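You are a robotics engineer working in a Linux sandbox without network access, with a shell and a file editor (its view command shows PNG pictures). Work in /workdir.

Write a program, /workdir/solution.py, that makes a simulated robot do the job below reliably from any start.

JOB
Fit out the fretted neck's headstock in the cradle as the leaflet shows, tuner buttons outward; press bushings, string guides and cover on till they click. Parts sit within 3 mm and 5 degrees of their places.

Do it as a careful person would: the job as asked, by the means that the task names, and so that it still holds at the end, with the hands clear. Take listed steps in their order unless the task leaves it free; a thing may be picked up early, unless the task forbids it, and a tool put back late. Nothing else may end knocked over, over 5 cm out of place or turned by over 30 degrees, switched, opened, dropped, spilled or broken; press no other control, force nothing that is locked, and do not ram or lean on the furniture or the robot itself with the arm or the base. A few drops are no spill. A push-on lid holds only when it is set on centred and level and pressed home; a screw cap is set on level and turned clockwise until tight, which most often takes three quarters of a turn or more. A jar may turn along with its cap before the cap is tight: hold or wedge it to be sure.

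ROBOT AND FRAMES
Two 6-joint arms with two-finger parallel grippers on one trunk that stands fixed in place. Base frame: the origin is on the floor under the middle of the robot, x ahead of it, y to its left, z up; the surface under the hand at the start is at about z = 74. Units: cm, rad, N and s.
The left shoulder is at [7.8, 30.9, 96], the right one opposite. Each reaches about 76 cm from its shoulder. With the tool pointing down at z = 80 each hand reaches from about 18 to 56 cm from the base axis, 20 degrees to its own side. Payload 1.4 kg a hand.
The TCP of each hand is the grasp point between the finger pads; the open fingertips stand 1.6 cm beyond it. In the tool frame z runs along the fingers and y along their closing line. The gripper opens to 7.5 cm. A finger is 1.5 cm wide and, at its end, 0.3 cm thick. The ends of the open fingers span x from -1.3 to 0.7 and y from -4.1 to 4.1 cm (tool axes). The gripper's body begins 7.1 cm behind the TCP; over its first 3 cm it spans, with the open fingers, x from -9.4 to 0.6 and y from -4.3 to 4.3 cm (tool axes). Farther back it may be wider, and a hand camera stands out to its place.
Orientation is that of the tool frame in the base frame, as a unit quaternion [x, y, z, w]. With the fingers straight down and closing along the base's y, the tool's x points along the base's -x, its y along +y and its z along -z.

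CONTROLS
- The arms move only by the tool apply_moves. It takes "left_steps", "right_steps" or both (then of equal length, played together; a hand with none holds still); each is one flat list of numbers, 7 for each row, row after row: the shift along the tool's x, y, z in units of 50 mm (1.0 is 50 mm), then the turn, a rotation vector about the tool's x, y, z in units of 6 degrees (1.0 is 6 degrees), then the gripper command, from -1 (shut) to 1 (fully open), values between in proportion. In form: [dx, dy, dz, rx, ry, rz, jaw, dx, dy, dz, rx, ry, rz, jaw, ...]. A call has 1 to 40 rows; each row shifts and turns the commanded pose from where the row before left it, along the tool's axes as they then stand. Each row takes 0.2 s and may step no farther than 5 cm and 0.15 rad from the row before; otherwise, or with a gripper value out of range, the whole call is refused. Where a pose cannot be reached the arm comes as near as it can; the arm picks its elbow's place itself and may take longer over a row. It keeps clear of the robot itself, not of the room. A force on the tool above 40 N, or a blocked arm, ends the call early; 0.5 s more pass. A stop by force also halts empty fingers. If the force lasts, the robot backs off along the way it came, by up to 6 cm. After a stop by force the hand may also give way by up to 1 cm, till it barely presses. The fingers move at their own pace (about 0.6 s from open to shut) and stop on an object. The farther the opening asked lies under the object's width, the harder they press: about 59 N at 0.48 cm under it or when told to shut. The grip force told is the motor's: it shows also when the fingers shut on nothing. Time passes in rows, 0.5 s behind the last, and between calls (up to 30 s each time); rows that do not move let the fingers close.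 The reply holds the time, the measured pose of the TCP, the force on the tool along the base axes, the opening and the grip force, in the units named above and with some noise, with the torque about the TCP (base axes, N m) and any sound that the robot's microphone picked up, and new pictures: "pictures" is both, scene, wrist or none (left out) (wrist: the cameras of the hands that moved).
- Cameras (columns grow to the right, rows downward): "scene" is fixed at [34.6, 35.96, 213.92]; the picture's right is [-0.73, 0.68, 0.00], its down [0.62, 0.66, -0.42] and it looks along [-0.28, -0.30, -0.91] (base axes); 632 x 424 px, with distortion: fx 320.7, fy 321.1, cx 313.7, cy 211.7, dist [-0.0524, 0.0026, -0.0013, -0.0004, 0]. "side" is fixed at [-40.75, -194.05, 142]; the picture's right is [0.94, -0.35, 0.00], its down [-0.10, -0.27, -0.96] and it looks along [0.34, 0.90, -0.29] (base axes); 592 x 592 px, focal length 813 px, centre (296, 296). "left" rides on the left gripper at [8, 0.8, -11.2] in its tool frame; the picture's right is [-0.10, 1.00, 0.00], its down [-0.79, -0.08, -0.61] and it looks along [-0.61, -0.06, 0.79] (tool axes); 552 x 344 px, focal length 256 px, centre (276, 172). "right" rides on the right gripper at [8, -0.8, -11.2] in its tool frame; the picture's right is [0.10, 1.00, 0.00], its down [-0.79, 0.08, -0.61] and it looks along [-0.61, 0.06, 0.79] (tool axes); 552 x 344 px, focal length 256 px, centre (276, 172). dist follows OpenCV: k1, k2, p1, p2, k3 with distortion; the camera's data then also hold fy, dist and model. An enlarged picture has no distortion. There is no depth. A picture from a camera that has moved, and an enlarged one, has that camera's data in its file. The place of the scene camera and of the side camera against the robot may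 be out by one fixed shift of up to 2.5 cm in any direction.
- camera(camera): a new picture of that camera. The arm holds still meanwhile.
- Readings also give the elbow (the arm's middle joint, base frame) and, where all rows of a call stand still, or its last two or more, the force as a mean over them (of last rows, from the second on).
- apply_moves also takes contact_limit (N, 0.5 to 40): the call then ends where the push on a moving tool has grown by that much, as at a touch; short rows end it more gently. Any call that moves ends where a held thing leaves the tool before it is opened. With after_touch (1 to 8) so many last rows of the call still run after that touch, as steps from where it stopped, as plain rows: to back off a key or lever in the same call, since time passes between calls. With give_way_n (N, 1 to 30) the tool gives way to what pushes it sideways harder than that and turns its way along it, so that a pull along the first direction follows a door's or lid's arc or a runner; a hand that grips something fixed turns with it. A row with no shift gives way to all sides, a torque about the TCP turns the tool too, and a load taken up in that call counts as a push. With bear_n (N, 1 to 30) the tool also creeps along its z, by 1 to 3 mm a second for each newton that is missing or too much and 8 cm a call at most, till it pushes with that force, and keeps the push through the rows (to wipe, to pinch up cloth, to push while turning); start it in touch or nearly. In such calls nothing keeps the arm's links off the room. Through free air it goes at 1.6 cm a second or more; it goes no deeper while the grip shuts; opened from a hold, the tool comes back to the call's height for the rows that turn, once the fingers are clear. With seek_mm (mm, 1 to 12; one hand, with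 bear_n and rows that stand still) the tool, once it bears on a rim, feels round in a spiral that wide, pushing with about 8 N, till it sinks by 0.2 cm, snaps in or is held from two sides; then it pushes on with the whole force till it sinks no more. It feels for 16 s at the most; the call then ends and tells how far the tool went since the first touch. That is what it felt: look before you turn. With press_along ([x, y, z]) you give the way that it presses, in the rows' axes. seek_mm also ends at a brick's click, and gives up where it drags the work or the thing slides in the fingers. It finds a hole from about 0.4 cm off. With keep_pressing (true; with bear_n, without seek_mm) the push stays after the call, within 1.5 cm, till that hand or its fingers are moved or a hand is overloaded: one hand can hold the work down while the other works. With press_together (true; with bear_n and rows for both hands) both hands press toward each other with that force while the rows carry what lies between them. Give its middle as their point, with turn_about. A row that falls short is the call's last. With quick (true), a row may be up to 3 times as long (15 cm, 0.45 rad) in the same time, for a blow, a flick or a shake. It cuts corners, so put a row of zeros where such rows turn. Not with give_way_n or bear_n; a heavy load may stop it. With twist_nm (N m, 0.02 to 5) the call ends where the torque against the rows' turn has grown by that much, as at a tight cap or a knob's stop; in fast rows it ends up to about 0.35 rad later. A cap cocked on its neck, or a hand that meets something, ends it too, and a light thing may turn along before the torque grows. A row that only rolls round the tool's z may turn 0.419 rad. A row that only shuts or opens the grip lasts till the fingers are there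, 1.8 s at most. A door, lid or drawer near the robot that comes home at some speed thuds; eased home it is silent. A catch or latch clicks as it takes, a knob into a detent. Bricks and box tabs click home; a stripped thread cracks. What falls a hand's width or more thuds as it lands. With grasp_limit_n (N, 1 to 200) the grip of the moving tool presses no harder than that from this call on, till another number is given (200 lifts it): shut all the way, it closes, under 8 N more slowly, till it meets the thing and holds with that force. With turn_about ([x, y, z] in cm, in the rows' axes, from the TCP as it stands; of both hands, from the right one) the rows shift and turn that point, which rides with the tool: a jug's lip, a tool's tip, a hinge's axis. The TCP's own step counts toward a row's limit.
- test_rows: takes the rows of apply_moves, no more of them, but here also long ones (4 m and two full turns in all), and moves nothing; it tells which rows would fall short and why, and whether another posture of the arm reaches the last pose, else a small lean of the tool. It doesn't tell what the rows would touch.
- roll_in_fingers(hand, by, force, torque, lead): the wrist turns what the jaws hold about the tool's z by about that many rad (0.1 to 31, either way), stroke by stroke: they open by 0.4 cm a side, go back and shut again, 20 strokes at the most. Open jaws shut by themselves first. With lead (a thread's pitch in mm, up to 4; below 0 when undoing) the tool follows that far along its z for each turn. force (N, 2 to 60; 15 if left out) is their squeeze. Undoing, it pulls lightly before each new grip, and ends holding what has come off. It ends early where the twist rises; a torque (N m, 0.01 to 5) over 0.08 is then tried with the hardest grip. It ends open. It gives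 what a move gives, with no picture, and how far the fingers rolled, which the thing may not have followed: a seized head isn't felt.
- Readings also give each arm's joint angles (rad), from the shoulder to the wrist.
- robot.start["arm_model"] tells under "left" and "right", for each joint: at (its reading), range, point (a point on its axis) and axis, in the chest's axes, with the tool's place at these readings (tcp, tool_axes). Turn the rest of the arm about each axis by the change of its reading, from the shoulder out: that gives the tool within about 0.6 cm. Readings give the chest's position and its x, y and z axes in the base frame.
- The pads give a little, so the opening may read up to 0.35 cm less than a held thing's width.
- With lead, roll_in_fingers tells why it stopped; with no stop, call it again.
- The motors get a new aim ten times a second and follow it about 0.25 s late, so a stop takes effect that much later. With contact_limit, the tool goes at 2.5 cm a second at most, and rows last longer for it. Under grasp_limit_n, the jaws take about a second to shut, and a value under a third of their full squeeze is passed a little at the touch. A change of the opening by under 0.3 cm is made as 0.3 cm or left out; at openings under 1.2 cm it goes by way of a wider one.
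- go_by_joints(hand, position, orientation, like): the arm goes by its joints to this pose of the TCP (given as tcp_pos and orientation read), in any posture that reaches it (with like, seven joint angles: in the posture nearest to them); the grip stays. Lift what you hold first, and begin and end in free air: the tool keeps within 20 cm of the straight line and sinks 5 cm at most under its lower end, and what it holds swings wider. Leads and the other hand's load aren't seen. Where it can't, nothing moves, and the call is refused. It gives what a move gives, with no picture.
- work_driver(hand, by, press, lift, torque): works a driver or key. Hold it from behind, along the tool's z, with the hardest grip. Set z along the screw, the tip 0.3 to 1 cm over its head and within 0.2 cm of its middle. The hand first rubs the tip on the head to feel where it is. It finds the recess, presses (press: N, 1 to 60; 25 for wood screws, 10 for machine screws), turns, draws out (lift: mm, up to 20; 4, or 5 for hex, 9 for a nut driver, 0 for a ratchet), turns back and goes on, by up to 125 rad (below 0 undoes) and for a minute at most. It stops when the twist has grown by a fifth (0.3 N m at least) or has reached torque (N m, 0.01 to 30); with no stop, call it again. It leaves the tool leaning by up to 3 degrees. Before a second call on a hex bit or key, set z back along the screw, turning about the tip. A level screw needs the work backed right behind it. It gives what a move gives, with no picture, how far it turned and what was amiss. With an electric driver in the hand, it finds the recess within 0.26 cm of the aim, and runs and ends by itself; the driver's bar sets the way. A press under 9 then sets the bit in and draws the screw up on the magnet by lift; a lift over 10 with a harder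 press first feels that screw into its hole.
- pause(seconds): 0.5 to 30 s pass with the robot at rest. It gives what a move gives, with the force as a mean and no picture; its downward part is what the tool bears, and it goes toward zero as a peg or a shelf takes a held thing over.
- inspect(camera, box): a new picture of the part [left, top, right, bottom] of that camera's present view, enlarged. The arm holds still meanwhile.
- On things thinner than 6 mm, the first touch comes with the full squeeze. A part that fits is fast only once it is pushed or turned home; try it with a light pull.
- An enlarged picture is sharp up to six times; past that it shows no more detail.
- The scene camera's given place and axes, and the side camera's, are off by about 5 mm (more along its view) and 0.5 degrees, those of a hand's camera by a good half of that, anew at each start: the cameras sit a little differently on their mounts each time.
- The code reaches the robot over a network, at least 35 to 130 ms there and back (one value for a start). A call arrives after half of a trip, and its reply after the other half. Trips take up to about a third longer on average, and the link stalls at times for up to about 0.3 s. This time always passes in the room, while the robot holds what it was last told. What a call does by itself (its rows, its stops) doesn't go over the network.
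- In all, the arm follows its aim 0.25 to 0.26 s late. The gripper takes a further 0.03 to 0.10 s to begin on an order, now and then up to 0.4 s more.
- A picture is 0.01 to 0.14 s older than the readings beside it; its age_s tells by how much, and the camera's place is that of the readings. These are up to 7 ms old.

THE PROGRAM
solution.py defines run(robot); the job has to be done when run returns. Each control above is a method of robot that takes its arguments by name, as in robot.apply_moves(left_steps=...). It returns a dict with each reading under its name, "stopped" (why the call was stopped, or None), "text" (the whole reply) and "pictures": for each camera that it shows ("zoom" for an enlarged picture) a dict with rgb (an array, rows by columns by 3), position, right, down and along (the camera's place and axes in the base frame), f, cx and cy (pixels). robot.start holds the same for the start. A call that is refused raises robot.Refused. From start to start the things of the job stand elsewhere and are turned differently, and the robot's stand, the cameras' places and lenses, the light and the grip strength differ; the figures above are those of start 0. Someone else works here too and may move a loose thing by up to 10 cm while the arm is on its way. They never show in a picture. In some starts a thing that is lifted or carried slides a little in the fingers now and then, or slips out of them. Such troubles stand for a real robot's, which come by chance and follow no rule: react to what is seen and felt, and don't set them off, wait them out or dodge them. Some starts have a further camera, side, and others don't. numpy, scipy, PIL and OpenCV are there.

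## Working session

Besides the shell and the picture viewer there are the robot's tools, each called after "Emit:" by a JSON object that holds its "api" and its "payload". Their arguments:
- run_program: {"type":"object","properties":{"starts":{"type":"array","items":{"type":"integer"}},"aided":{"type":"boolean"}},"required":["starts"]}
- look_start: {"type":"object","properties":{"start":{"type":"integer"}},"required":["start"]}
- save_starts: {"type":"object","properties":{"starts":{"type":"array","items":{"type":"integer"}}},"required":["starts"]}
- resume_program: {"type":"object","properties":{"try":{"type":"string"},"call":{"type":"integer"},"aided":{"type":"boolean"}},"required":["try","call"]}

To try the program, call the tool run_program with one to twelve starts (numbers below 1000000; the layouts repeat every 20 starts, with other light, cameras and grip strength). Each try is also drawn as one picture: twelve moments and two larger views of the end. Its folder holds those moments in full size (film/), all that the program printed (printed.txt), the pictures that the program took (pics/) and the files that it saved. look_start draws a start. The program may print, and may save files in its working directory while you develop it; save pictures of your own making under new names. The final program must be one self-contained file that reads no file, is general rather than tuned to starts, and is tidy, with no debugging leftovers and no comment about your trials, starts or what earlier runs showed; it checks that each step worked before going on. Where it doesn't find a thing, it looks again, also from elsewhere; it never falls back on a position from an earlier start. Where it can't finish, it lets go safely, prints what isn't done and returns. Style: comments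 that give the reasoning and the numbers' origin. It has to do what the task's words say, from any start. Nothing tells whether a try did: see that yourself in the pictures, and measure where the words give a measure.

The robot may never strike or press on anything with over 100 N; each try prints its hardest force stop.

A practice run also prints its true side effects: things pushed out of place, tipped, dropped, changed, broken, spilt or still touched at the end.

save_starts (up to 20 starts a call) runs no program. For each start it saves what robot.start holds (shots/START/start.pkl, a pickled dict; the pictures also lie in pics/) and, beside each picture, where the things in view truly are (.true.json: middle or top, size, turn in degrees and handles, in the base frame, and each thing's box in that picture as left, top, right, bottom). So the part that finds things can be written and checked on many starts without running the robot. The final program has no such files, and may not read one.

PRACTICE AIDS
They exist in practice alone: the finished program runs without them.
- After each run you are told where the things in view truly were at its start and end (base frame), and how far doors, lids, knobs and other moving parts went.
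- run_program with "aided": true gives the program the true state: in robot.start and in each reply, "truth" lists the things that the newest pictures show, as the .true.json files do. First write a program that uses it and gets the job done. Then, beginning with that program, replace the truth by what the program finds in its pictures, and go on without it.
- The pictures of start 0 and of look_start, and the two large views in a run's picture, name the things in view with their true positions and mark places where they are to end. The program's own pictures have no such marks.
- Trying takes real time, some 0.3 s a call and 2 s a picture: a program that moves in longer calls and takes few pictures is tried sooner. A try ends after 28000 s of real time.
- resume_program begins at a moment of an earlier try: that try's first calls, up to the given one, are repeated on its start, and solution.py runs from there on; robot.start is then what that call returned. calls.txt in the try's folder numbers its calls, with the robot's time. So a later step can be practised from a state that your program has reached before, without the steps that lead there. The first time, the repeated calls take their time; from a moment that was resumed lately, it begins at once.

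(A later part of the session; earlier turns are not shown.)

```bash
cd /workdir && cat src/4_arm.py; cat dev/pl.sh dev/lg.sh; ls runs | tail -15
```

```text
# ------------------------------------------------------------------------------------- arms

class Kinematics:
    """One arm's geometry, restated at a posture with the fingers straight down."""

    MOVING = [0, 1, 3, 4, 5, 6]                       # the third reading belongs to no joint
    NEUTRAL = np.array([0, 0, 90, 90, 90, 0]) * DEG

    def __init__(self, model, chest):
        take = lambda key: np.array(model[key], float)[self.MOVING]
        self.zero, self.limits, self.points = take('at'), take('range'), take('point') + chest
        self.axes = take('axis') / norm(take('axis'), axis=1)[:, None]
        self.tool = pose(rot(unrot(np.array(model['tool_axes'], float).T.copy())), np.add(model['tcp'], chest))
        self.tool, self.axes, self.points = self.chain(self.NEUTRAL)
        self.zero = self.NEUTRAL
        # The last two axes meet in the wrist point; links in the arm's plane are complex numbers.
        wrist = np.r_[self.points[5, :2], self.points[4, 2]]
        self.wrist = apply(inv(self.tool), wrist)
        plane = [complex(p[0] - self.points[0, 0], p[2]) for p in (*self.points[1:4], wrist)]
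        self.shoulder, self.links = plane[0], np.diff(plane)
        self.signs = np.sign([self.axes[0, 2], self.axes[4, 0], self.axes[5, 2]])

    def chain(self, q):
        """The tool's pose, and each joint's axis and a point on it."""
        R, p, axes, points = np.eye(3), np.zeros(3), [], []
        for axis, point, turned in zip(self.axes, self.points, q - self.zero):
            axes.append(R @ axis)
            points.append(R @ point + p)
            R = R @ rot(axis * turned)
            p = points[-1] - R @ point
        return pose(R, p) @ self.tool, np.array(axes), np.array(points)

    def forward(self, q):
        return self.chain(q)[0]

    def jacobian(self, q, point):
        """Shift of a point carried by the tool, and the tool's turn, for each joint."""
        _, axes, points = self.chain(q)
        return np.vstack([np.cross(axes, point - points).T, axes.T])

    def solve(self, poses):
        """Joints for many poses at once (elbow up), and how nearly each stretches the arm straight."""
        wrist = poses[:, :3, :3] @ self.wrist + poses[:, :3, 3]
        dx, dy = (wrist[:, :2] - self.points[0, :2]).T
        heading = np.arctan2(dy, dx)
        E = Rotation.from_rotvec(-heading[:, None] * UP).as_matrix() @ poses[:, :3, :3] @ self.tool[:3, :3].T
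        lean = np.arctan2(E[:, 0, 2], E[:, 2, 2])
        upper, fore, hand = self.links
        reach = np.hypot(dx, dy) + 1j * wrist[:, 2] - hand * np.exp(-1j * lean) - self.shoulder
        bend = (abs(upper) ** 2 + abs(reach) ** 2 - abs(fore) ** 2) / (2 * abs(upper) * abs(reach))
        elbow = abs(upper) * np.exp(1j * (np.angle(reach) + np.arccos(np.clip(bend, -1, 1))))
        first, second = np.angle(upper / elbow), np.angle(fore / (reach - elbow))
        turned = np.c_[self.signs[0] * heading, first, second - first, lean - second,
                       self.signs[1] * np.arcsin(np.clip(-E[:, 1, 2], -1, 1)),
                       self.signs[2] * np.arctan2(E[:, 1, 0], E[:, 1, 1])]
        return self.NEUTRAL + turned, abs(reach) / (abs(upper) + abs(fore))

    def refine(self, T, q):
        for _ in range(3):
            now = self.forward(q)
            J = self.jacobian(q, now[:3, 3])
            q = q + np.linalg.solve(J.T @ J + 1e-6 * np.eye(6), J.T @ difference(now, T))
        return q


class Arm:
    """Moves one soft arm, and knows where its hand truly is as well as the filter does."""

    OPEN = 7.5
    STIFFNESS = np.array([75, 75, 75, 20, 10, 10]) * 100.0        # N cm per rad, from pressing on a board
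    HANGING = np.array([1, 0.9, 1, 2.2, 1.15, 1])                 # how much more each joint gives to a load that hangs free
    FRICTION = np.array([8, 26, 14, 16, 16, 14]) / 1000           # how far each joint trails its command
    HARDEST_PULSE = np.array([3, 2.2, 3, 3.2, 3.2, 3.2])          # in frictions; beyond this the shoulder leaps by a centimetre
    # The readings' errors, six numbers each: a joint's zero; its play, taken up against the friction;
    # its give under weight; its play, taken up by weight; a rest that changes as the joint turns;
    # then the twists of the camera on its mount and of the arm's foot.
    ZERO, DRAG, SAG, PLAY, REST, MOUNT, FOOT = (slice(i, i + 6) for i in range(0, 42, 6))
    USUAL = np.r_[np.zeros(6), np.array([-0.15, -0.1, -0.05, -0.05, -0.1, -0.05]) * DEG, np.zeros(30)]
    DOUBT = np.r_[np.array([0.8, 1.2, 1.2, 2.5, 2.5, 2.5,
                            0.1, 0.07, 0.07, 0.1, 0.1, 0.1,
                            0, 0.1, 0.15, 0.3, 0.5, 0.5,
                            0, 0, 0, 0.15, 0.2, 0.2,
                            0.08, 0.08, 0.1, 0.15, 0.2, 0.2]) * DEG,
                  [0.2, 0.2, 0.45], [0.35 * DEG] * 3, [0.12] * 3, [0.15 * DEG] * 3]
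    # The turn over which a rest is lost.  No weight takes up the first joint's play, so it floats in it.
    MEMORY = np.array([0.008, 0.2, 0.2, 0.2, 0.1, 0.1])

    def __init__(self, robot, side, belief):
        self.robot, self.side, self.belief = robot, side, belief
        start = robot.start
        self.kin = Kinematics(start['arm_model'][side], np.round(start['chest position']))
        self.foot = self.kin.points[0]
        self.errors, self.slot = self.USUAL.copy(), belief.add(self, np.diag(self.DOUBT ** 2))
        self.command = self.read_pose(start)
        self.aim = self.q = self.kin.refine(self.command, np.array(start[side + '_joint angles'])[self.kin.MOVING])
        picture = start['pictures'][side]
        self.mount = inv(self.command) @ self.camera_pose(picture)
        self.optics = np.array(picture['rgb'].shape[1::-1]), picture['f'], np.array([picture['cx'], picture['cy']])
        self.centre, self.band = np.zeros(6), self.FRICTION      # a joint stays put while its lag is within these
        self.pulse, self.skew = np.full((2, 6), 1.3), np.zeros(6)
        self.opening, self.held, self.clicks, self.lost = self.OPEN, None, 0, False
        self.read(start)

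    def read_pose(self, reply):
        return pose(Rotation.from_quat(reply[self.side + '_orientation']).as_matrix(), reply[self.side + '_tcp_pos'])

    @staticmethod
    def camera_pose(picture):
        return pose(rot(unrot(np.c_[picture['right'], picture['down'], picture['along']])), picture['position'])

    def read(self, reply):
        self.reply, self.fresh, self.width = reply, True, reply[self.side + '_width']
        # Joint angles come in ticks of 2 mrad, so they are bent to fit the TCP's pose, which is as
        # good as that in its turn and, at 0.1 mm, much finer in its place.
        q, told = np.array(reply[self.side + '_joint angles'])[self.kin.MOVING], self.read_pose(reply)
        weight = np.repeat([0.05, 1], 3)
        J = weight[:, None] * self.kin.jacobian(q, told[:3, 3])
        miss = weight * difference(self.kin.forward(q), told)
        self.arrive(q + np.linalg.solve(J.T @ J + np.eye(6), J.T @ miss) + self.skew, 0.02)

    def read_picture(self, picture):
        """A picture tells where its camera was; the readings are shifted to agree with that on average."""
        q = self.kin.refine(self.camera_pose(picture) @ inv(self.mount), self.q)
        self.skew += 0.3 * self.fresh * np.clip(q - self.q, -0.003, 0.003)
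        self.fresh = False
        self.arrive(q)

    def arrive(self, q, jolt=0.0):
        """The unexplained rest of each joint's error is forgotten as the joint turns, or by a jolt."""
        keep = np.ones(len(self.errors))
        keep[self.REST] = np.exp(-abs(q - self.q) / self.MEMORY - jolt)
        self.errors *= keep
        self.belief.fade(self.slot, keep, self.DOUBT)
        self.q = q
        self.correct(0)

    def correct(self, change):
        self.errors += change
        self.terms = self.error_terms(self.q, self.aim - self.q)
        self.true_q = self.q + (self.terms * self.errors[:30].reshape(5, 6)).sum(0)
        self.stand = at(*self.foot) @ twist(self.errors[self.FOOT]) @ at(*-self.foot)
        self.tool = self.stand @ self.kin.forward(self.true_q)
        self.lens = self.mount @ twist(self.errors[self.MOUNT])
        self.camera = self.tool @ self.lens

    def forget(self):
        self.belief.fade(self.slot, np.zeros(len(self.errors)), self.DOUBT)
        self.correct(self.USUAL - self.errors)

    def error_terms(self, q, lag):
        """What each kind of joint error is multiplied by.  Weights are rough: only their trend counts."""
        T, axes, points = self.kin.chain(q)
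        masses = [(1, 15.0, points[1:3].mean(0)), (2, 10.0, points[2:4].mean(0)), (3, 4.5, points[3:5].mean(0)),
                  (4, 4.0, points[5]), (5, 7.0, apply(T, [-4, 0, -11]))]
        torque = np.zeros(6)
        for last, weight, centre in masses:
            torque[:last + 1] += np.einsum('ij,ij->i', axes, np.cross(centre - points, -weight * UP))[:last + 1] / 100
        return np.array([np.ones(6), np.tanh(2 * (lag - self.centre) / self.FRICTION),
                         torque - [0, 8, 4, 0, 0, 0], np.tanh(torque / 0.05), np.ones(6)])

    @property
    def pose(self):
        return self.tool

    def sensitivity(self, camera=False):
        """Twist of the tool (or the camera) in the base frame for each number in the filter."""
        J = np.zeros((6, len(self.belief.P)))
        own = J[:, self.slot]
        own[:, :30] = np.tile(self.kin.jacobian(self.true_q, np.zeros(3)), 5) * self.terms.ravel()
        own[:, self.FOOT] = adjoint(at(*self.foot))
        if camera:
            own[:, self.MOUNT] = adjoint(self.camera)
        return J

    def strain(self, poses, margin=0.1):
        """A cost for each tool pose that grows toward the arm's limits; infinite within the margin (rad)."""
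        q, stretch = self.kin.solve(inv(self.stand) @ np.reshape(poses, (-1, 4, 4)))
        q = q - self.errors[self.ZERO]
        room = np.minimum(q - self.kin.limits[:, 0], self.kin.limits[:, 1] - q).min(1)
        cost = 3 * np.clip(0.35 - room, 0, 1) + 15 * np.clip(stretch - 0.9, 0, 1) + 30 * np.clip(stretch - 0.955, 0, 1)
        cost += 0.5 * (q[:, 4] - np.pi / 2) ** 2 + 0.1 * q[:, 5] ** 2
        return np.where((room > margin) & (stretch < 0.99 - 0.15 * margin), cost, np.inf).reshape(np.shape(poses)[:-2])

    def joints_for(self, T):
        """The readings at which the hand is truly at this pose."""
        T = inv(self.stand) @ T
        q = self.kin.refine(T, self.kin.solve(T[None])[0][0])
        return q - (self.error_terms(q, self.centre) * self.errors[:30].reshape(5, 6)).sum(0)

    def rows(self, aims):
        """Rows that lead the commanded pose through these joint angles, within a row's limits."""
        rows, steps, command, last = [], [], self.command, self.aim
        for aim in aims:
            whole = untwist(inv(command) @ self.kin.forward(aim))
            count = 1 + int(max(norm(whole[:3]) / 4.2, norm(whole[3:]) / 0.125))
            for between in np.linspace(last, aim, count + 1)[1:]:
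                T = self.kin.forward(between)
                x = untwist(inv(command) @ T)
                rows.append([*(x[:3] / 5), *(x[3:] / (6 * DEG)), 2 * self.opening / self.OPEN - 1])
                steps.append((between, T))
                command = T
            last = aim
        return np.array(rows), steps

    def allows(self, aims):
        """Whether the robot finds these rows in reach and clear of itself."""
        rows = self.rows(aims)[0]
        if len(rows) > 40:
            return True
        return 'fall short' not in self.robot.test_rows(**{self.side + '_steps': rows.ravel().tolist()})['text']

    def rejoin(self):
        """Rows count from a commanded pose that is never told.  A move to where the hand already is makes it known again."""
        side, reply = self.side, self.reply
        self.command, self.centre, self.lost = self.read_pose(reply), np.zeros(6), True
        self.aim, self.pulse = self.kin.refine(self.command, self.q), np.minimum(self.pulse, 1.6)
        with contextlib.suppress(self.robot.Refused):
            self.read(self.robot.go_by_joints(hand=side, position=reply[side + '_tcp_pos'],
                                              orientation=reply[side + '_orientation'], like=reply[side + '_joint angles']))
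            self.lost = False

    def send(self, aims):
        rows, steps = self.rows(aims)
        for i in range(0, len(rows), 40):
            reply = self.robot.apply_moves(**{self.side + '_steps': rows[i:i + 40].ravel().tolist()}, pictures='none')
            self.aim, self.command = steps[i:i + 40][-1]
            self.clicks += len(re.findall('heard:.*(?:snap|click)', reply['text']))
            self.read(reply)
            if reply['stopped'] or 'out of reach' in reply['text']:
                self.rejoin()
                raise Halt(f"the {self.side} arm: {reply['stopped']}") if reply['stopped'] else Setback(f'the {self.side} arm fell short')

    def keeps_up(self):
        """Whether the joints are where they were sent, but for friction.  If not, the command starts anew from the readings."""
        if (abs(self.aim - self.q - self.bias(self.q) - self.centre) < 2 * self.FRICTION + 0.03).all():
            return True
        self.rejoin()
        return False

    def effort(self, q, force, point):
        """How far the command must lead each joint to push with this force at a point in the tool's frame."""
        return self.kin.jacobian(q, apply(self.kin.forward(q), point))[:3].T @ force / self.STIFFNESS

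    def bias(self, q):
        """The lead that bears a held thing's weight."""
        if self.held is None or not self.held.kind.weight:
            return np.zeros(6)
        return self.HANGING * self.effort(q, self.held.kind.weight * UP, apply(self.held.T, self.held.kind.balance))

    def follow(self, path, pace=1.0, free=True):
        """Takes the joints along a path, easing in and out, each led by its friction.

        It ends with the command amid the friction band, so that nothing creeps on.  A move through free
        air also shows how large the friction is at present, and whether the robot's command has drifted."""
        if self.lost and free:
            self.rejoin()
        path = np.vstack([self.q, path])
        poses = [self.kin.forward(q) for q in path]
        moves = [untwist(inv(a) @ b) for a, b in zip(poses, poses[1:])]
        length = np.r_[0, np.cumsum([max(norm(x[:3]) / 4, norm(x[3:]) / 0.11, 1e-6) for x in moves])]
        count = int(1.6 * length[-1] / pace) + 4
        along = length[-1] * (1 - np.cos(np.pi * np.arange(1, count + 1) / count)) / 2
        stops = np.array([np.interp(along, length, joint) for joint in path.T]).T
        way, run, anchor, aims = np.zeros(6), np.zeros(6), self.q, []
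        for i, q in enumerate(stops):
            coming = stops[min(i + 2, count - 1)] - anchor
            new = np.where(abs(coming) > 0.002, np.sign(coming), way)
            run = np.where(new == way, run, 0) + abs(q - anchor) * (abs(coming) > 0.002)
            way, anchor = new, np.where(abs(coming) > 0.002, q, anchor)
            aims.append(q + self.bias(q) + self.centre + way * self.band)
        load = self.bias(path[-1])
        self.send(aims + [aims[-1], aims[-1], path[-1] + load + self.centre])
        if not self.keeps_up():
            raise Halt(f'something holds the {self.side} arm back')
        surplus = free * (aims[-1] - load - self.q - self.centre - way * self.band) * (run > 0.012)
        self.centre = self.centre + 0.25 * surplus
        if (abs(surplus) > 0.5 * self.FRICTION + 0.015).any() or (abs(self.centre) > 0.3 * self.FRICTION + 0.008).any():
            self.rejoin()
        else:
            self.band = np.clip(self.band + 0.25 * way * surplus, 0.6 * self.FRICTION, 1.7 * self.FRICTION)

    def straight(self, start, end):
        """Poses on a straight line, turning as the joints would, which keeps within their ranges."""
        x = untwist(inv(start) @ end)
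        count = 2 + int(max(norm(x[:3]) / 2.5, norm(x[3:]) / 0.15))
        a, b = self.kin.solve(inv(self.stand) @ np.array([start, end]))[0]
        poses = [pose((self.stand @ self.kin.forward(q))[:3, :3], p)
                 for q, p in zip(np.linspace(a, b, count), np.linspace(start[:3, 3], end[:3, 3], count))]
        return poses[1:-1] + [end]

    def move(self, T, pace=1.0, within=0.3, free=True):
        """Goes straight to a true pose, and makes up what the friction left over."""
        self.follow([self.joints_for(P) for P in self.straight(self.tool, T)], pace, free)
        for _ in range(3 if free else 0):
            miss = untwist(inv(T) @ self.tool)
            if norm(miss[:3]) + 5 * norm(miss[3:]) < within:
                break
            self.follow([self.joints_for(T)])
        if free and norm(self.tool[:3, 3] - T[:3, 3]) > within + 0.7:
            raise Halt(f'something is in the way of the {self.side} hand')

    def motion(self, points):
        """How points in the tool's frame move for each joint's turn (n x 3 x 6)."""
        return np.array([self.kin.jacobian(self.true_q, point)[:3] for point in apply(self.tool, points)])

    def correction(self, T, points):
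        """Turns of the shoulder and the wrist that best bring these points to where they are with the tool at T."""
        J = self.motion(points).reshape(-1, 6) * [0, 1, 0, 1, 1, 1]
        miss = (apply(T, points) - apply(self.tool, points)).ravel()
        return np.linalg.solve(J.T @ J + 0.1 * np.eye(6), J.T @ miss)

    def toward(self, T):
        return self.joints_for(T) - self.joints_for(self.tool)

    def creep(self, wanted, points, within):
        """Makes the small turns that wanted() gives, till the points are within that many cm.  Returns whether it moved.

        A joint that is led steadily jumps by some 6 mrad; a command that passes its friction for a single
        row moves it by less.  How far it must pass is learned for each joint and direction."""
        motion, start, learned = self.motion(points), self.q, self.pulse.copy()
        for count in range(8):
            left, before = wanted(), self.q
            if norm(motion @ left, axis=1).mean() < within * (0.7 if count else 1):
                return count > 0
            shares = norm(motion * left, axis=1).mean(0)
            active = shares >= min(0.5 * within, shares.max())
            each = (left > 0).astype(int), np.arange(6)
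            rest = self.q + self.bias(self.q) + self.centre
            lead = np.minimum(self.pulse[each] * self.band + 1.5 * np.minimum(abs(left), 0.015), self.HARDEST_PULSE * self.band)
            self.send([rest + active * np.sign(left) * lead, rest])
            if abs(self.q - start)[[0, 2]].max() > 0.012:         # idle joints give way: the hand touches something
                self.pulse = learned
                break
            done = (self.q - before) / np.where(active, left, 1)
            self.pulse[each] += active * np.select([done < 0.3, done < 0.6, done > 1.3], [0.15, 0.05, -0.2], 0)
            self.pulse = np.clip(self.pulse, 0.6, self.HARDEST_PULSE - 0.2)
        return True

    def push(self, change, force, point, wiggle=0.0):
        """Turns the joints by this much, bearing down with up to that force if something resists.

        If it still resists, the wrist can circle by a few mrad (wiggle) to find the way in."""
        goal = self.q + change
        moving = np.sign(change) * (abs(change) > 0.001)
        edge = self.bias(goal) + self.centre + moving * self.band
        lead = self.effort(goal, -force * UP, point)
        arrived = lambda: (goal - self.q) @ change < 0.2 * change @ change
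        self.send(np.linspace(self.q, goal, 5)[[1, 2, 3, 4, 4]] + edge)
        for share in (0.3, 0.6, 1.0):
            if not arrived():
                self.send([goal + edge + share * lead] * 2)
        if wiggle and not arrived():
            middle = np.where([0, 0, 0, 1, 1, 0], self.q + self.bias(goal) + self.centre + lead, self.aim)
            phases = np.arange(1, 29) * 2 * np.pi / 7
            self.send([middle + (self.band + wiggle * np.sin(a / 8)) * [0, 0, 0, np.cos(a), np.sin(a), 0] for a in phases] + [middle])
        self.relax()

    def bear(self, force, point):
        """Presses straight down for a moment with a point of the tool that rests on something.

        It eases off in the same call: between calls the robot may drop a hard push, and its command with it."""
        lead = self.effort(self.q, -force * UP, point)
        rest = self.q + self.centre
        ramp = np.linspace(rest, rest + lead + np.clip(lead, -self.FRICTION, self.FRICTION), 4)
        self.send(ramp[[1, 2, 3, 3, 3, 3, 2, 1]])
        self.arrive(self.q, jolt=0.3)

    def relax(self):
        """Brings the command back amid the friction band, where no joint is driven."""
        end = self.q + self.bias(self.q) + self.centre
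        self.send(np.linspace(self.aim, end, 3 + int(abs(end - self.aim).max() / 0.06))[1:])
        self.keeps_up()

    def grip(self, opening):
        self.opening = float(np.clip(opening, 0, self.OPEN))
        self.send([self.aim] * 3)

    def fingers(self, T=None, width=None):
        T, width = self.tool if T is None else T, self.width if width is None else width
        return [(FINGERS[side], T @ at(0, side * width / 2, 0)) for side in (-1, 1)]

    def as_read(self, T):
        """About where the robot itself takes the tool to be when it is truly at T."""
        return self.kin.forward(self.kin.solve((inv(self.stand) @ T)[None])[0][0] - self.errors[self.ZERO])

    def balls(self, T):
        """Centres and radii of balls that cover the arm, the hand and a long load when the tool is at T."""
        _, axes, points = self.kin.chain(self.kin.solve((inv(self.stand) @ T)[None])[0][0])
        arm = [points[2], *np.linspace(points[2], points[3], 5)[1:], points[4] + 1.5 * self.kin.signs[1] * axes[4], points[5]]
        hand = apply(T, [(-0.5, 0, -0.5), (-2, 0, -5), (-6.5, 0, -8), (-2, 0, -9), (2, 0, -12), (8, 0, -12)])
        load = apply(T @ self.held.T, self.held.kind.spine) if self.held else np.zeros((0, 3))
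        return np.vstack([arm, hand, load]), np.r_[5, 4, 4, 4, 4.2, 4.2, 4, 2.5 + self.width / 3, 5, 5.5, 5.5, 2.5, 3, [4.5] * len(load)]

#!/bin/bash
# pl.sh folder p1 p2 [exclude]: log lines between two picture numbers
awk -v a=$2 -v b=$3 '{match($0,/ p[0-9]+ /); c=substr($0,RSTART+2,RLENGTH-3)+0; if (c>=a && c<=b) print}' /workdir/runs/$1/log.txt | grep -v "TEXT taken\|TEXT stops\|CHECKPOINT\|${4:-creep}" | sed 's/ sd \[[^]]*\]//; s/ cpu[0-9]*//; s/  */ /g; s/machine head/MH/g; s/\[ /[/g; s/string guide/G/g; s/tuner bushing/B/; s/ turn 0.0//; s/^\[c\([0-9]*\) p\([0-9]*\)\]/\1 p\2/' | cut -c1-150
#!/bin/bash
# lg.sh folder from-pattern [lines] [exclude-pattern]
awk -v p="$2" '$0 ~ p {f=1} f' /workdir/runs/$1/log.txt | grep -v "TEXT taken\|TEXT stops so far\|CHECKPOINT\|TEXT heard: snap" | grep -v "${4:-XXXX}" | sed 's/ sd \[[^]]*\]//; s/TRUTH.*//; s/ cpu[0-9]*//; s/  */ /g; s/\[c[0-9]* \(p[0-9]*\)\]/\1/; s/\[ /[/g; s/ turn 0.0//; s/machine head/MH/g' | cut -c1-150 | head -${3:-100}
024_start114
024_start116
024_start119
025_start1001
025_start1002
025_start1003
025_start1005
025_start120
025_start126
025_start129
025_start130
025_start131
025_start132
025_start134
025_start138
```

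```bash
cd /workdir && cat src/2_shapes.py | sed -n 95,290p
```

```text
def oblong(xs, ys, z):
    return level([(xs[0], ys[0]), (xs[1], ys[0]), (xs[1], ys[1]), (xs[0], ys[1])], z)


def line(points):
    points = np.asarray(points, float)
    return np.stack([points[:-1], points[1:]], 1)


def loop(points):
    return line(np.vstack([points, points[:1]]))


def span(middle, half):
    return middle - half, middle + half


# All sizes below are measured from close-up pictures of the parts.  The frames of the cradle and
# of the neck have their origin under the middle pair of posts, with x toward the headstock's tip.
BENCH_Z = 74.0
PITCH, ROW = 3.8, 2.4
POSTS = [(i * PITCH, j * ROW) for j in (-1, 1) for i in (-1, 0, 1)]

BOARD_TOP, BOARD_HALF, BOARD_END, BOARD_LENGTH = 1.97, 6.62, 9.69, 69.05
PLATE_TOP, PLATE_BACK, PLATE_FRONT, PLATE_HALF, POCKET_HALF = 2.33, -6.78, 7.18, 6.18, 1.08
SADDLE_BACK, SADDLE_FRONT, SADDLE_GAP, SADDLE_HALF, SADDLE_TOP = -55.36, -49.3, 2.77, 4.61, 4.37
TUNER_HALF, TUNER_HEIGHT, NECK_SEAT = 0.97, 1.07, 3.12


def cradle_shape():
    board_x, board_y = (BOARD_END - BOARD_LENGTH, BOARD_END), span(0, BOARD_HALF)
    plate_x, plate_y, plate_z = (PLATE_BACK, PLATE_FRONT), span(0, PLATE_HALF), (BOARD_TOP, PLATE_TOP)
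    saddle_x, floor = (SADDLE_BACK, SADDLE_FRONT), BOARD_TOP + TUNER_HEIGHT
    # The plate is a lattice of bars round the pockets, so that their floors count as seen.
    cuts_x = np.r_[PLATE_BACK, np.ravel([span(i * PITCH, POCKET_HALF) for i in (-1, 0, 1)]), PLATE_FRONT]
    cuts_y = np.r_[-PLATE_HALF, span(-ROW, POCKET_HALF), span(ROW, POCKET_HALF), PLATE_HALF]
    solids = [box(board_x, board_y, (0, BOARD_TOP)), box(saddle_x, span(0, SADDLE_GAP), (BOARD_TOP, floor))]
    solids += [box(xs, plate_y, plate_z) for xs in cuts_x.reshape(-1, 2)]
    solids += [box(plate_x, ys, plate_z) for ys in cuts_y.reshape(-1, 2)]
    creases = [loop(oblong(span(x, POCKET_HALF), span(y, POCKET_HALF), z)) for x, y in POSTS for z in plate_z]
    creases += [loop(oblong(plate_x, plate_y, z)) for z in plate_z]
    creases += [loop(oblong(board_x, board_y, BOARD_TOP)), loop(oblong(saddle_x, span(0, SADDLE_GAP), floor))]
    for side in (-1, 1):
        inner, lip, outer = side * SADDLE_GAP, side * (SADDLE_GAP + 0.5), side * SADDLE_HALF
        solids.append(np.vstack([box(saddle_x, (inner, outer), (BOARD_TOP, SADDLE_TOP - 0.5)),
                                 oblong(saddle_x, (lip, outer), SADDLE_TOP)]))
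        creases += [loop(oblong(saddle_x, (lip, outer), SADDLE_TOP)),
                    loop(oblong(saddle_x, (inner, outer), BOARD_TOP))]
    return Shape(map(Solid, solids), creases)


BLOCK_X, BLOCK_Y, BLOCK_TOP = 19.2, -1.4, 1.32        # its usual place by the cradle
BLOCK_HALF_X, BLOCK_HALF_Y = 5.2, 7.83
PEG_X, PEG_STEP_X, PEG_Y, PEG_STEP_Y, PEG_RADIUS, PEG_TOP = -0.21, 3.2, 5.48, 3.5, 0.26, 2.19
RAIL_X, RAIL_Y, RAIL_HALF, RAIL_GAP, RAIL_TOP = 1.8, -5.34, 1.61, 0.51, 1.54


def block_shape():
    xs, ys = span(0, BLOCK_HALF_X), span(0, BLOCK_HALF_Y)
    peg = lathe((PEG_RADIUS, BLOCK_TOP), (PEG_RADIUS, PEG_TOP - 0.1), (PEG_RADIUS / 2, PEG_TOP), sides=12)
    solids = [Solid(box(xs, ys, (0, BLOCK_TOP)))]
    solids += [Solid(peg + [PEG_X + i * PEG_STEP_X, PEG_Y - j * PEG_STEP_Y, 0], 'wood')
               for i in (0, 1) for j in (0, 1, 2)]
    solids += [Solid(box(span(RAIL_X, RAIL_HALF), span(y, 0.12), (BLOCK_TOP, RAIL_TOP)), 'wood')
               for y in span(RAIL_Y, RAIL_GAP)]
    holes = [loop(ring(0.25, BLOCK_TOP, PEG_X - PEG_STEP_X, PEG_Y - j * PEG_STEP_Y, 12)) for j in (0, 1)]
    return Shape(solids, [loop(oblong(xs, ys, BLOCK_TOP))] + holes)


HEAD_TOP, HOLE_RADIUS = 1.36, 0.5
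GUIDE_X, GUIDE_Y, GUIDE_HOLE = -1.9, 1.2, 0.23
RECESS_X, RECESS_HALF_X, RECESS_HALF_Y = -5.3, 1.16, 0.49
RAMP_FOOT, RAMP_KNEE, RAMP_TOP = -7.21, -8.49, 2.29
SLOT_X, SLOT_HALF, SLOT_FLOOR = -9.3, 0.34, 1.87
FRETBOARD_TOP, NECK_HALF, HEEL_X, HEEL_HALF = 2.41, 2.13, -56.25, 2.81
HEAD_OUTLINE = [(-7.51, 2.31), (-5.64, 4.00), (5.89, 3.68), (6.50, 0.99), (7.86, -1.20),
                (5.29, -3.67), (-5.68, -3.96), (-7.50, -2.30)]


def neck_shape():
    across, (back, front) = span(0, NECK_HALF), span(SLOT_X, SLOT_HALF)
    board = [(back, NECK_HALF), (HEEL_X, HEEL_HALF), (HEEL_X, -HEEL_HALF), (back, -NECK_HALF)]
    solids = [np.vstack([level(HEAD_OUTLINE, 0), level(HEAD_OUTLINE, HEAD_TOP)]),
              np.vstack([box((front, RAMP_FOOT), across, (0, HEAD_TOP)), oblong((front, RAMP_KNEE), across, RAMP_TOP)]),
              box((back, front), across, (0, SLOT_FLOOR)),
              np.vstack([level(board, 0.8), level(board, FRETBOARD_TOP)]),
              box((HEEL_X, HEEL_X + 8), span(0, HEEL_HALF - 0.1), (0, 0.8))]
    creases = [loop(ring(HOLE_RADIUS, HEAD_TOP, x, y)) for x, y in POSTS]
    creases += [loop(ring(GUIDE_HOLE, HEAD_TOP, GUIDE_X, y, 16)) for y in span(0, GUIDE_Y)]
    creases += [loop(oblong(span(RECESS_X, RECESS_HALF_X), span(0, RECESS_HALF_Y), HEAD_TOP)),
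                line(level(HEAD_OUTLINE, HEAD_TOP)), loop(level(board, FRETBOARD_TOP)),
                loop(oblong((front, RAMP_KNEE), across, RAMP_TOP))]
    creases += [line([(x, -NECK_HALF, z), (x, NECK_HALF, z)])
                for x, z in ((back, SLOT_FLOOR), (front, SLOT_FLOOR), (RAMP_FOOT, HEAD_TOP))]
    return Shape(map(Solid, solids), creases)


COLLAR_RADIUS, COLLAR_TOP, POST_RADIUS, POST_KNEE, POST_TIP, POST_TOP = 0.46, 1.53, 0.29, 3.51, 0.22, 3.77
SHAFT_RADIUS, SHAFT_Z, BUTTON_HALF, BUTTON_NEAR, BUTTON_FAR, BUTTON_THICK = 0.19, 0.79, 0.9, 2.2, 3.39, 0.28


def tuner_shape():
    """A machine head: origin under the post, button toward +y."""
    shaft = lathe((SHAFT_RADIUS, TUNER_HALF - 0.05), (SHAFT_RADIUS, BUTTON_NEAR + 0.1), sides=12)
    return Shape([
        Solid(box(span(0, TUNER_HALF), span(0, TUNER_HALF), (0, TUNER_HEIGHT), 0.12), 'gold'),
        Solid(lathe((COLLAR_RADIUS, TUNER_HEIGHT - 0.05), (COLLAR_RADIUS, COLLAR_TOP - 0.1),
                    (POST_RADIUS, COLLAR_TOP), sides=16), 'gold'),
        Solid(lathe((POST_RADIUS, COLLAR_TOP - 0.05), (POST_RADIUS, POST_KNEE), (POST_TIP, POST_TOP)), 'steel'),
        Solid(shaft[:, [0, 2, 1]] + SHAFT_Z * UP, 'gold'),
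        Solid(box(span(0, BUTTON_HALF), (BUTTON_NEAR, BUTTON_FAR), span(SHAFT_Z, BUTTON_THICK), 0.25), 'pale')])


SLEEVE_RADIUS, SLEEVE_TOP, FLANGE_RADIUS, FLANGE_KNEE = 0.46, 0.75, 0.72, 1.09
BUSHING_RIM, BUSHING_TOP, BORE_RADIUS = 0.63, 1.23, 0.32


def bushing_shape():
    return Shape([Solid(lathe((SLEEVE_RADIUS - 0.05, 0), (SLEEVE_RADIUS, 0.07), (SLEEVE_RADIUS, SLEEVE_TOP + 0.05)), 'gold'),
                  Solid(lathe((FLANGE_RADIUS, SLEEVE_TOP), (FLANGE_RADIUS, FLANGE_KNEE),
                              (BUSHING_RIM, BUSHING_TOP), sides=32), 'gold')],
                 [loop(ring(BORE_RADIUS, z)) for z in (0, BUSHING_TOP)] + [loop(ring(BUSHING_RIM, BUSHING_TOP))])


PIN_RADIUS, PIN_TOP, STEP_RADIUS, STEP_TOP = 0.19, 0.78, 0.38, 1.08
KNOB_RADIUS, KNOB_KNEE, KNOB_RIM, KNOB_TOP = 0.59, 1.58, 0.42, 1.7


def guide_shape():
    return Shape([Solid(lathe((PIN_RADIUS / 2, 0), (PIN_RADIUS, 0.15), (PIN_RADIUS, PIN_TOP + 0.05), sides=16), 'steel'),
                  Solid(lathe((STEP_RADIUS, PIN_TOP), (STEP_RADIUS, STEP_TOP + 0.05)), 'steel'),
                  Solid(lathe((KNOB_RADIUS, STEP_TOP), (KNOB_RADIUS, KNOB_KNEE), (KNOB_RIM, KNOB_TOP), sides=32), 'steel')],
                 [loop(ring(KNOB_RIM, KNOB_TOP)), loop(ring(KNOB_RADIUS, KNOB_KNEE))])


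TAB_HALF_X, TAB_HALF_Y, TAB_TOP, COVER_HALF_X, COVER_HALF_Y, COVER_TOP = 1.12, 0.39, 0.67, 1.7, 0.94, 1.2


def cover_shape():
    layers = []
    for inset, z in ((0, TAB_TOP), (0, COVER_TOP - 0.17), (0.05, COVER_TOP - 0.05), (0.17, COVER_TOP)):
        disc = ring(COVER_HALF_Y - inset, z, sides=32)
        layers += [disc[disc[:, 0] * side > -0.01] + [side * (COVER_HALF_X - COVER_HALF_Y), 0, 0] for side in (-1, 1)]
    return Shape([Solid(box(span(0, TAB_HALF_X), span(0, TAB_HALF_Y), (0, TAB_TOP + 0.05), 0.05), 'pale'),
                  Solid(np.vstack(layers), 'pale')])


NUT_HALF_X, NUT_HALF_Y, NUT_TOP, GROOVE_STEP = 0.3, 2.15, 1.11, 0.7


def nut_shape():
    xs, ys = span(0, NUT_HALF_X), span(0, NUT_HALF_Y)
    grooves = [line([(x, i * GROOVE_STEP + side * 0.05, NUT_TOP) for x in xs]) for i in np.arange(6) - 2.5 for side in (-1, 1)]
    return Shape([Solid(box(xs, ys, (0, NUT_TOP)), 'pale')], [loop(oblong(xs, ys, NUT_TOP))] + grooves)


# A finger's cross-sections from the tip back: tool z, x of the back and front edges, and y of the
# inner and outer faces, counted from half the opening.
FINGER = [(1.6, -0.4, 0.62, -0.02, 0.286), (-1.16, -2.9, 0.65, 0.07, 0.763), (-3.5, -5.05, 0.66, 0.23, 1.73),
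          (-4.6, -9.2, 0.66, 0.25, 2.2), (-7.1, -9.4, 0.66, 0.3, 3.2)]
TIP_Z, TIP_BACK, TIP_FRONT = FINGER[0][:3]


def finger_shape(side):
    """One finger; its creases are the edges that outline it in its own hand's camera."""
    cuts = np.array([oblong((back, front), (side * inner, side * outer), z) for z, back, front, inner, outer in FINGER])
    creases = [line(cuts[0, :3]), line(cuts[:3, 0]), line(cuts[:3, 2])]
    return Shape([Solid(cuts[i:i + 2].reshape(-1, 3)) for i in range(len(cuts) - 1)], creases)


FINGERS = {side: finger_shape(side) for side in (-1, 1)}
# The gripper's body, its motor and the camera on its stalk, each 0.6 cm larger than it is.
HAND_BODY = Shape(map(Solid, [box((-10, 1.2), span(0, 5.6), (-10.7, -6.6)), box((-8.2, -0.6), span(0, 3.8), (-18, -10)),
                              box((-1, 10.6), span(0, 2.6), (-14.5, -9.6))]))
GRIPPER = Shape(HAND_BODY.solids[:1])
# What stands round the cradle, in its frame, each 1 cm larger than it is: the window sill that
# overhangs the heel end, the leaflet on its stand, and the wall.
ROOM = Shape(map(Solid, [box((-75, -17.8), (-30, -6.2), (18.5, 25.5)),
                         np.vstack([oblong((-14.5, 30), (-30, -10), 0), oblong((-14.5, 30), (-30, -20), 30)]),
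                         box((-75, 50), (-40, -24.5), (0, 60))]))
BENCH_X, BENCH_Y = (-62.0, 33.0), (-10.8, 25.8)       # the part of the top that is open from above
# The robot's own platform and mast in the base frame.  It keeps the corners of the gripper's body, the
# fingertips and the camera away from two boxes within them; the gaps are what test_rows allows, with
# 0.5 cm more (1.5 for the camera) since a command runs ahead of the hand.
TRUNK = Shape(map(Solid, [box((-14, 13), (-44, 44), (80, 89.5)), box((-8, 3), (-5, 5), (89, 150))]))
TRUNK_CORES = [((-14, -44, 80), (13, 44, 84.8)), ((-8, -5, 80), (3, 5, 150))]
SHY_POINTS = [(x, side * y, z) for x, y, z in ((-8.4, 5, -6.1), (-0.6, 4.6, -5.2), (0.3, 4.2, 1.5), (9.6, 0.8, -12.4))
              for side in (-1, 1)]
SHY_GAPS = np.repeat([5.3, 5.8, 4.0, 5.4], 2)
```

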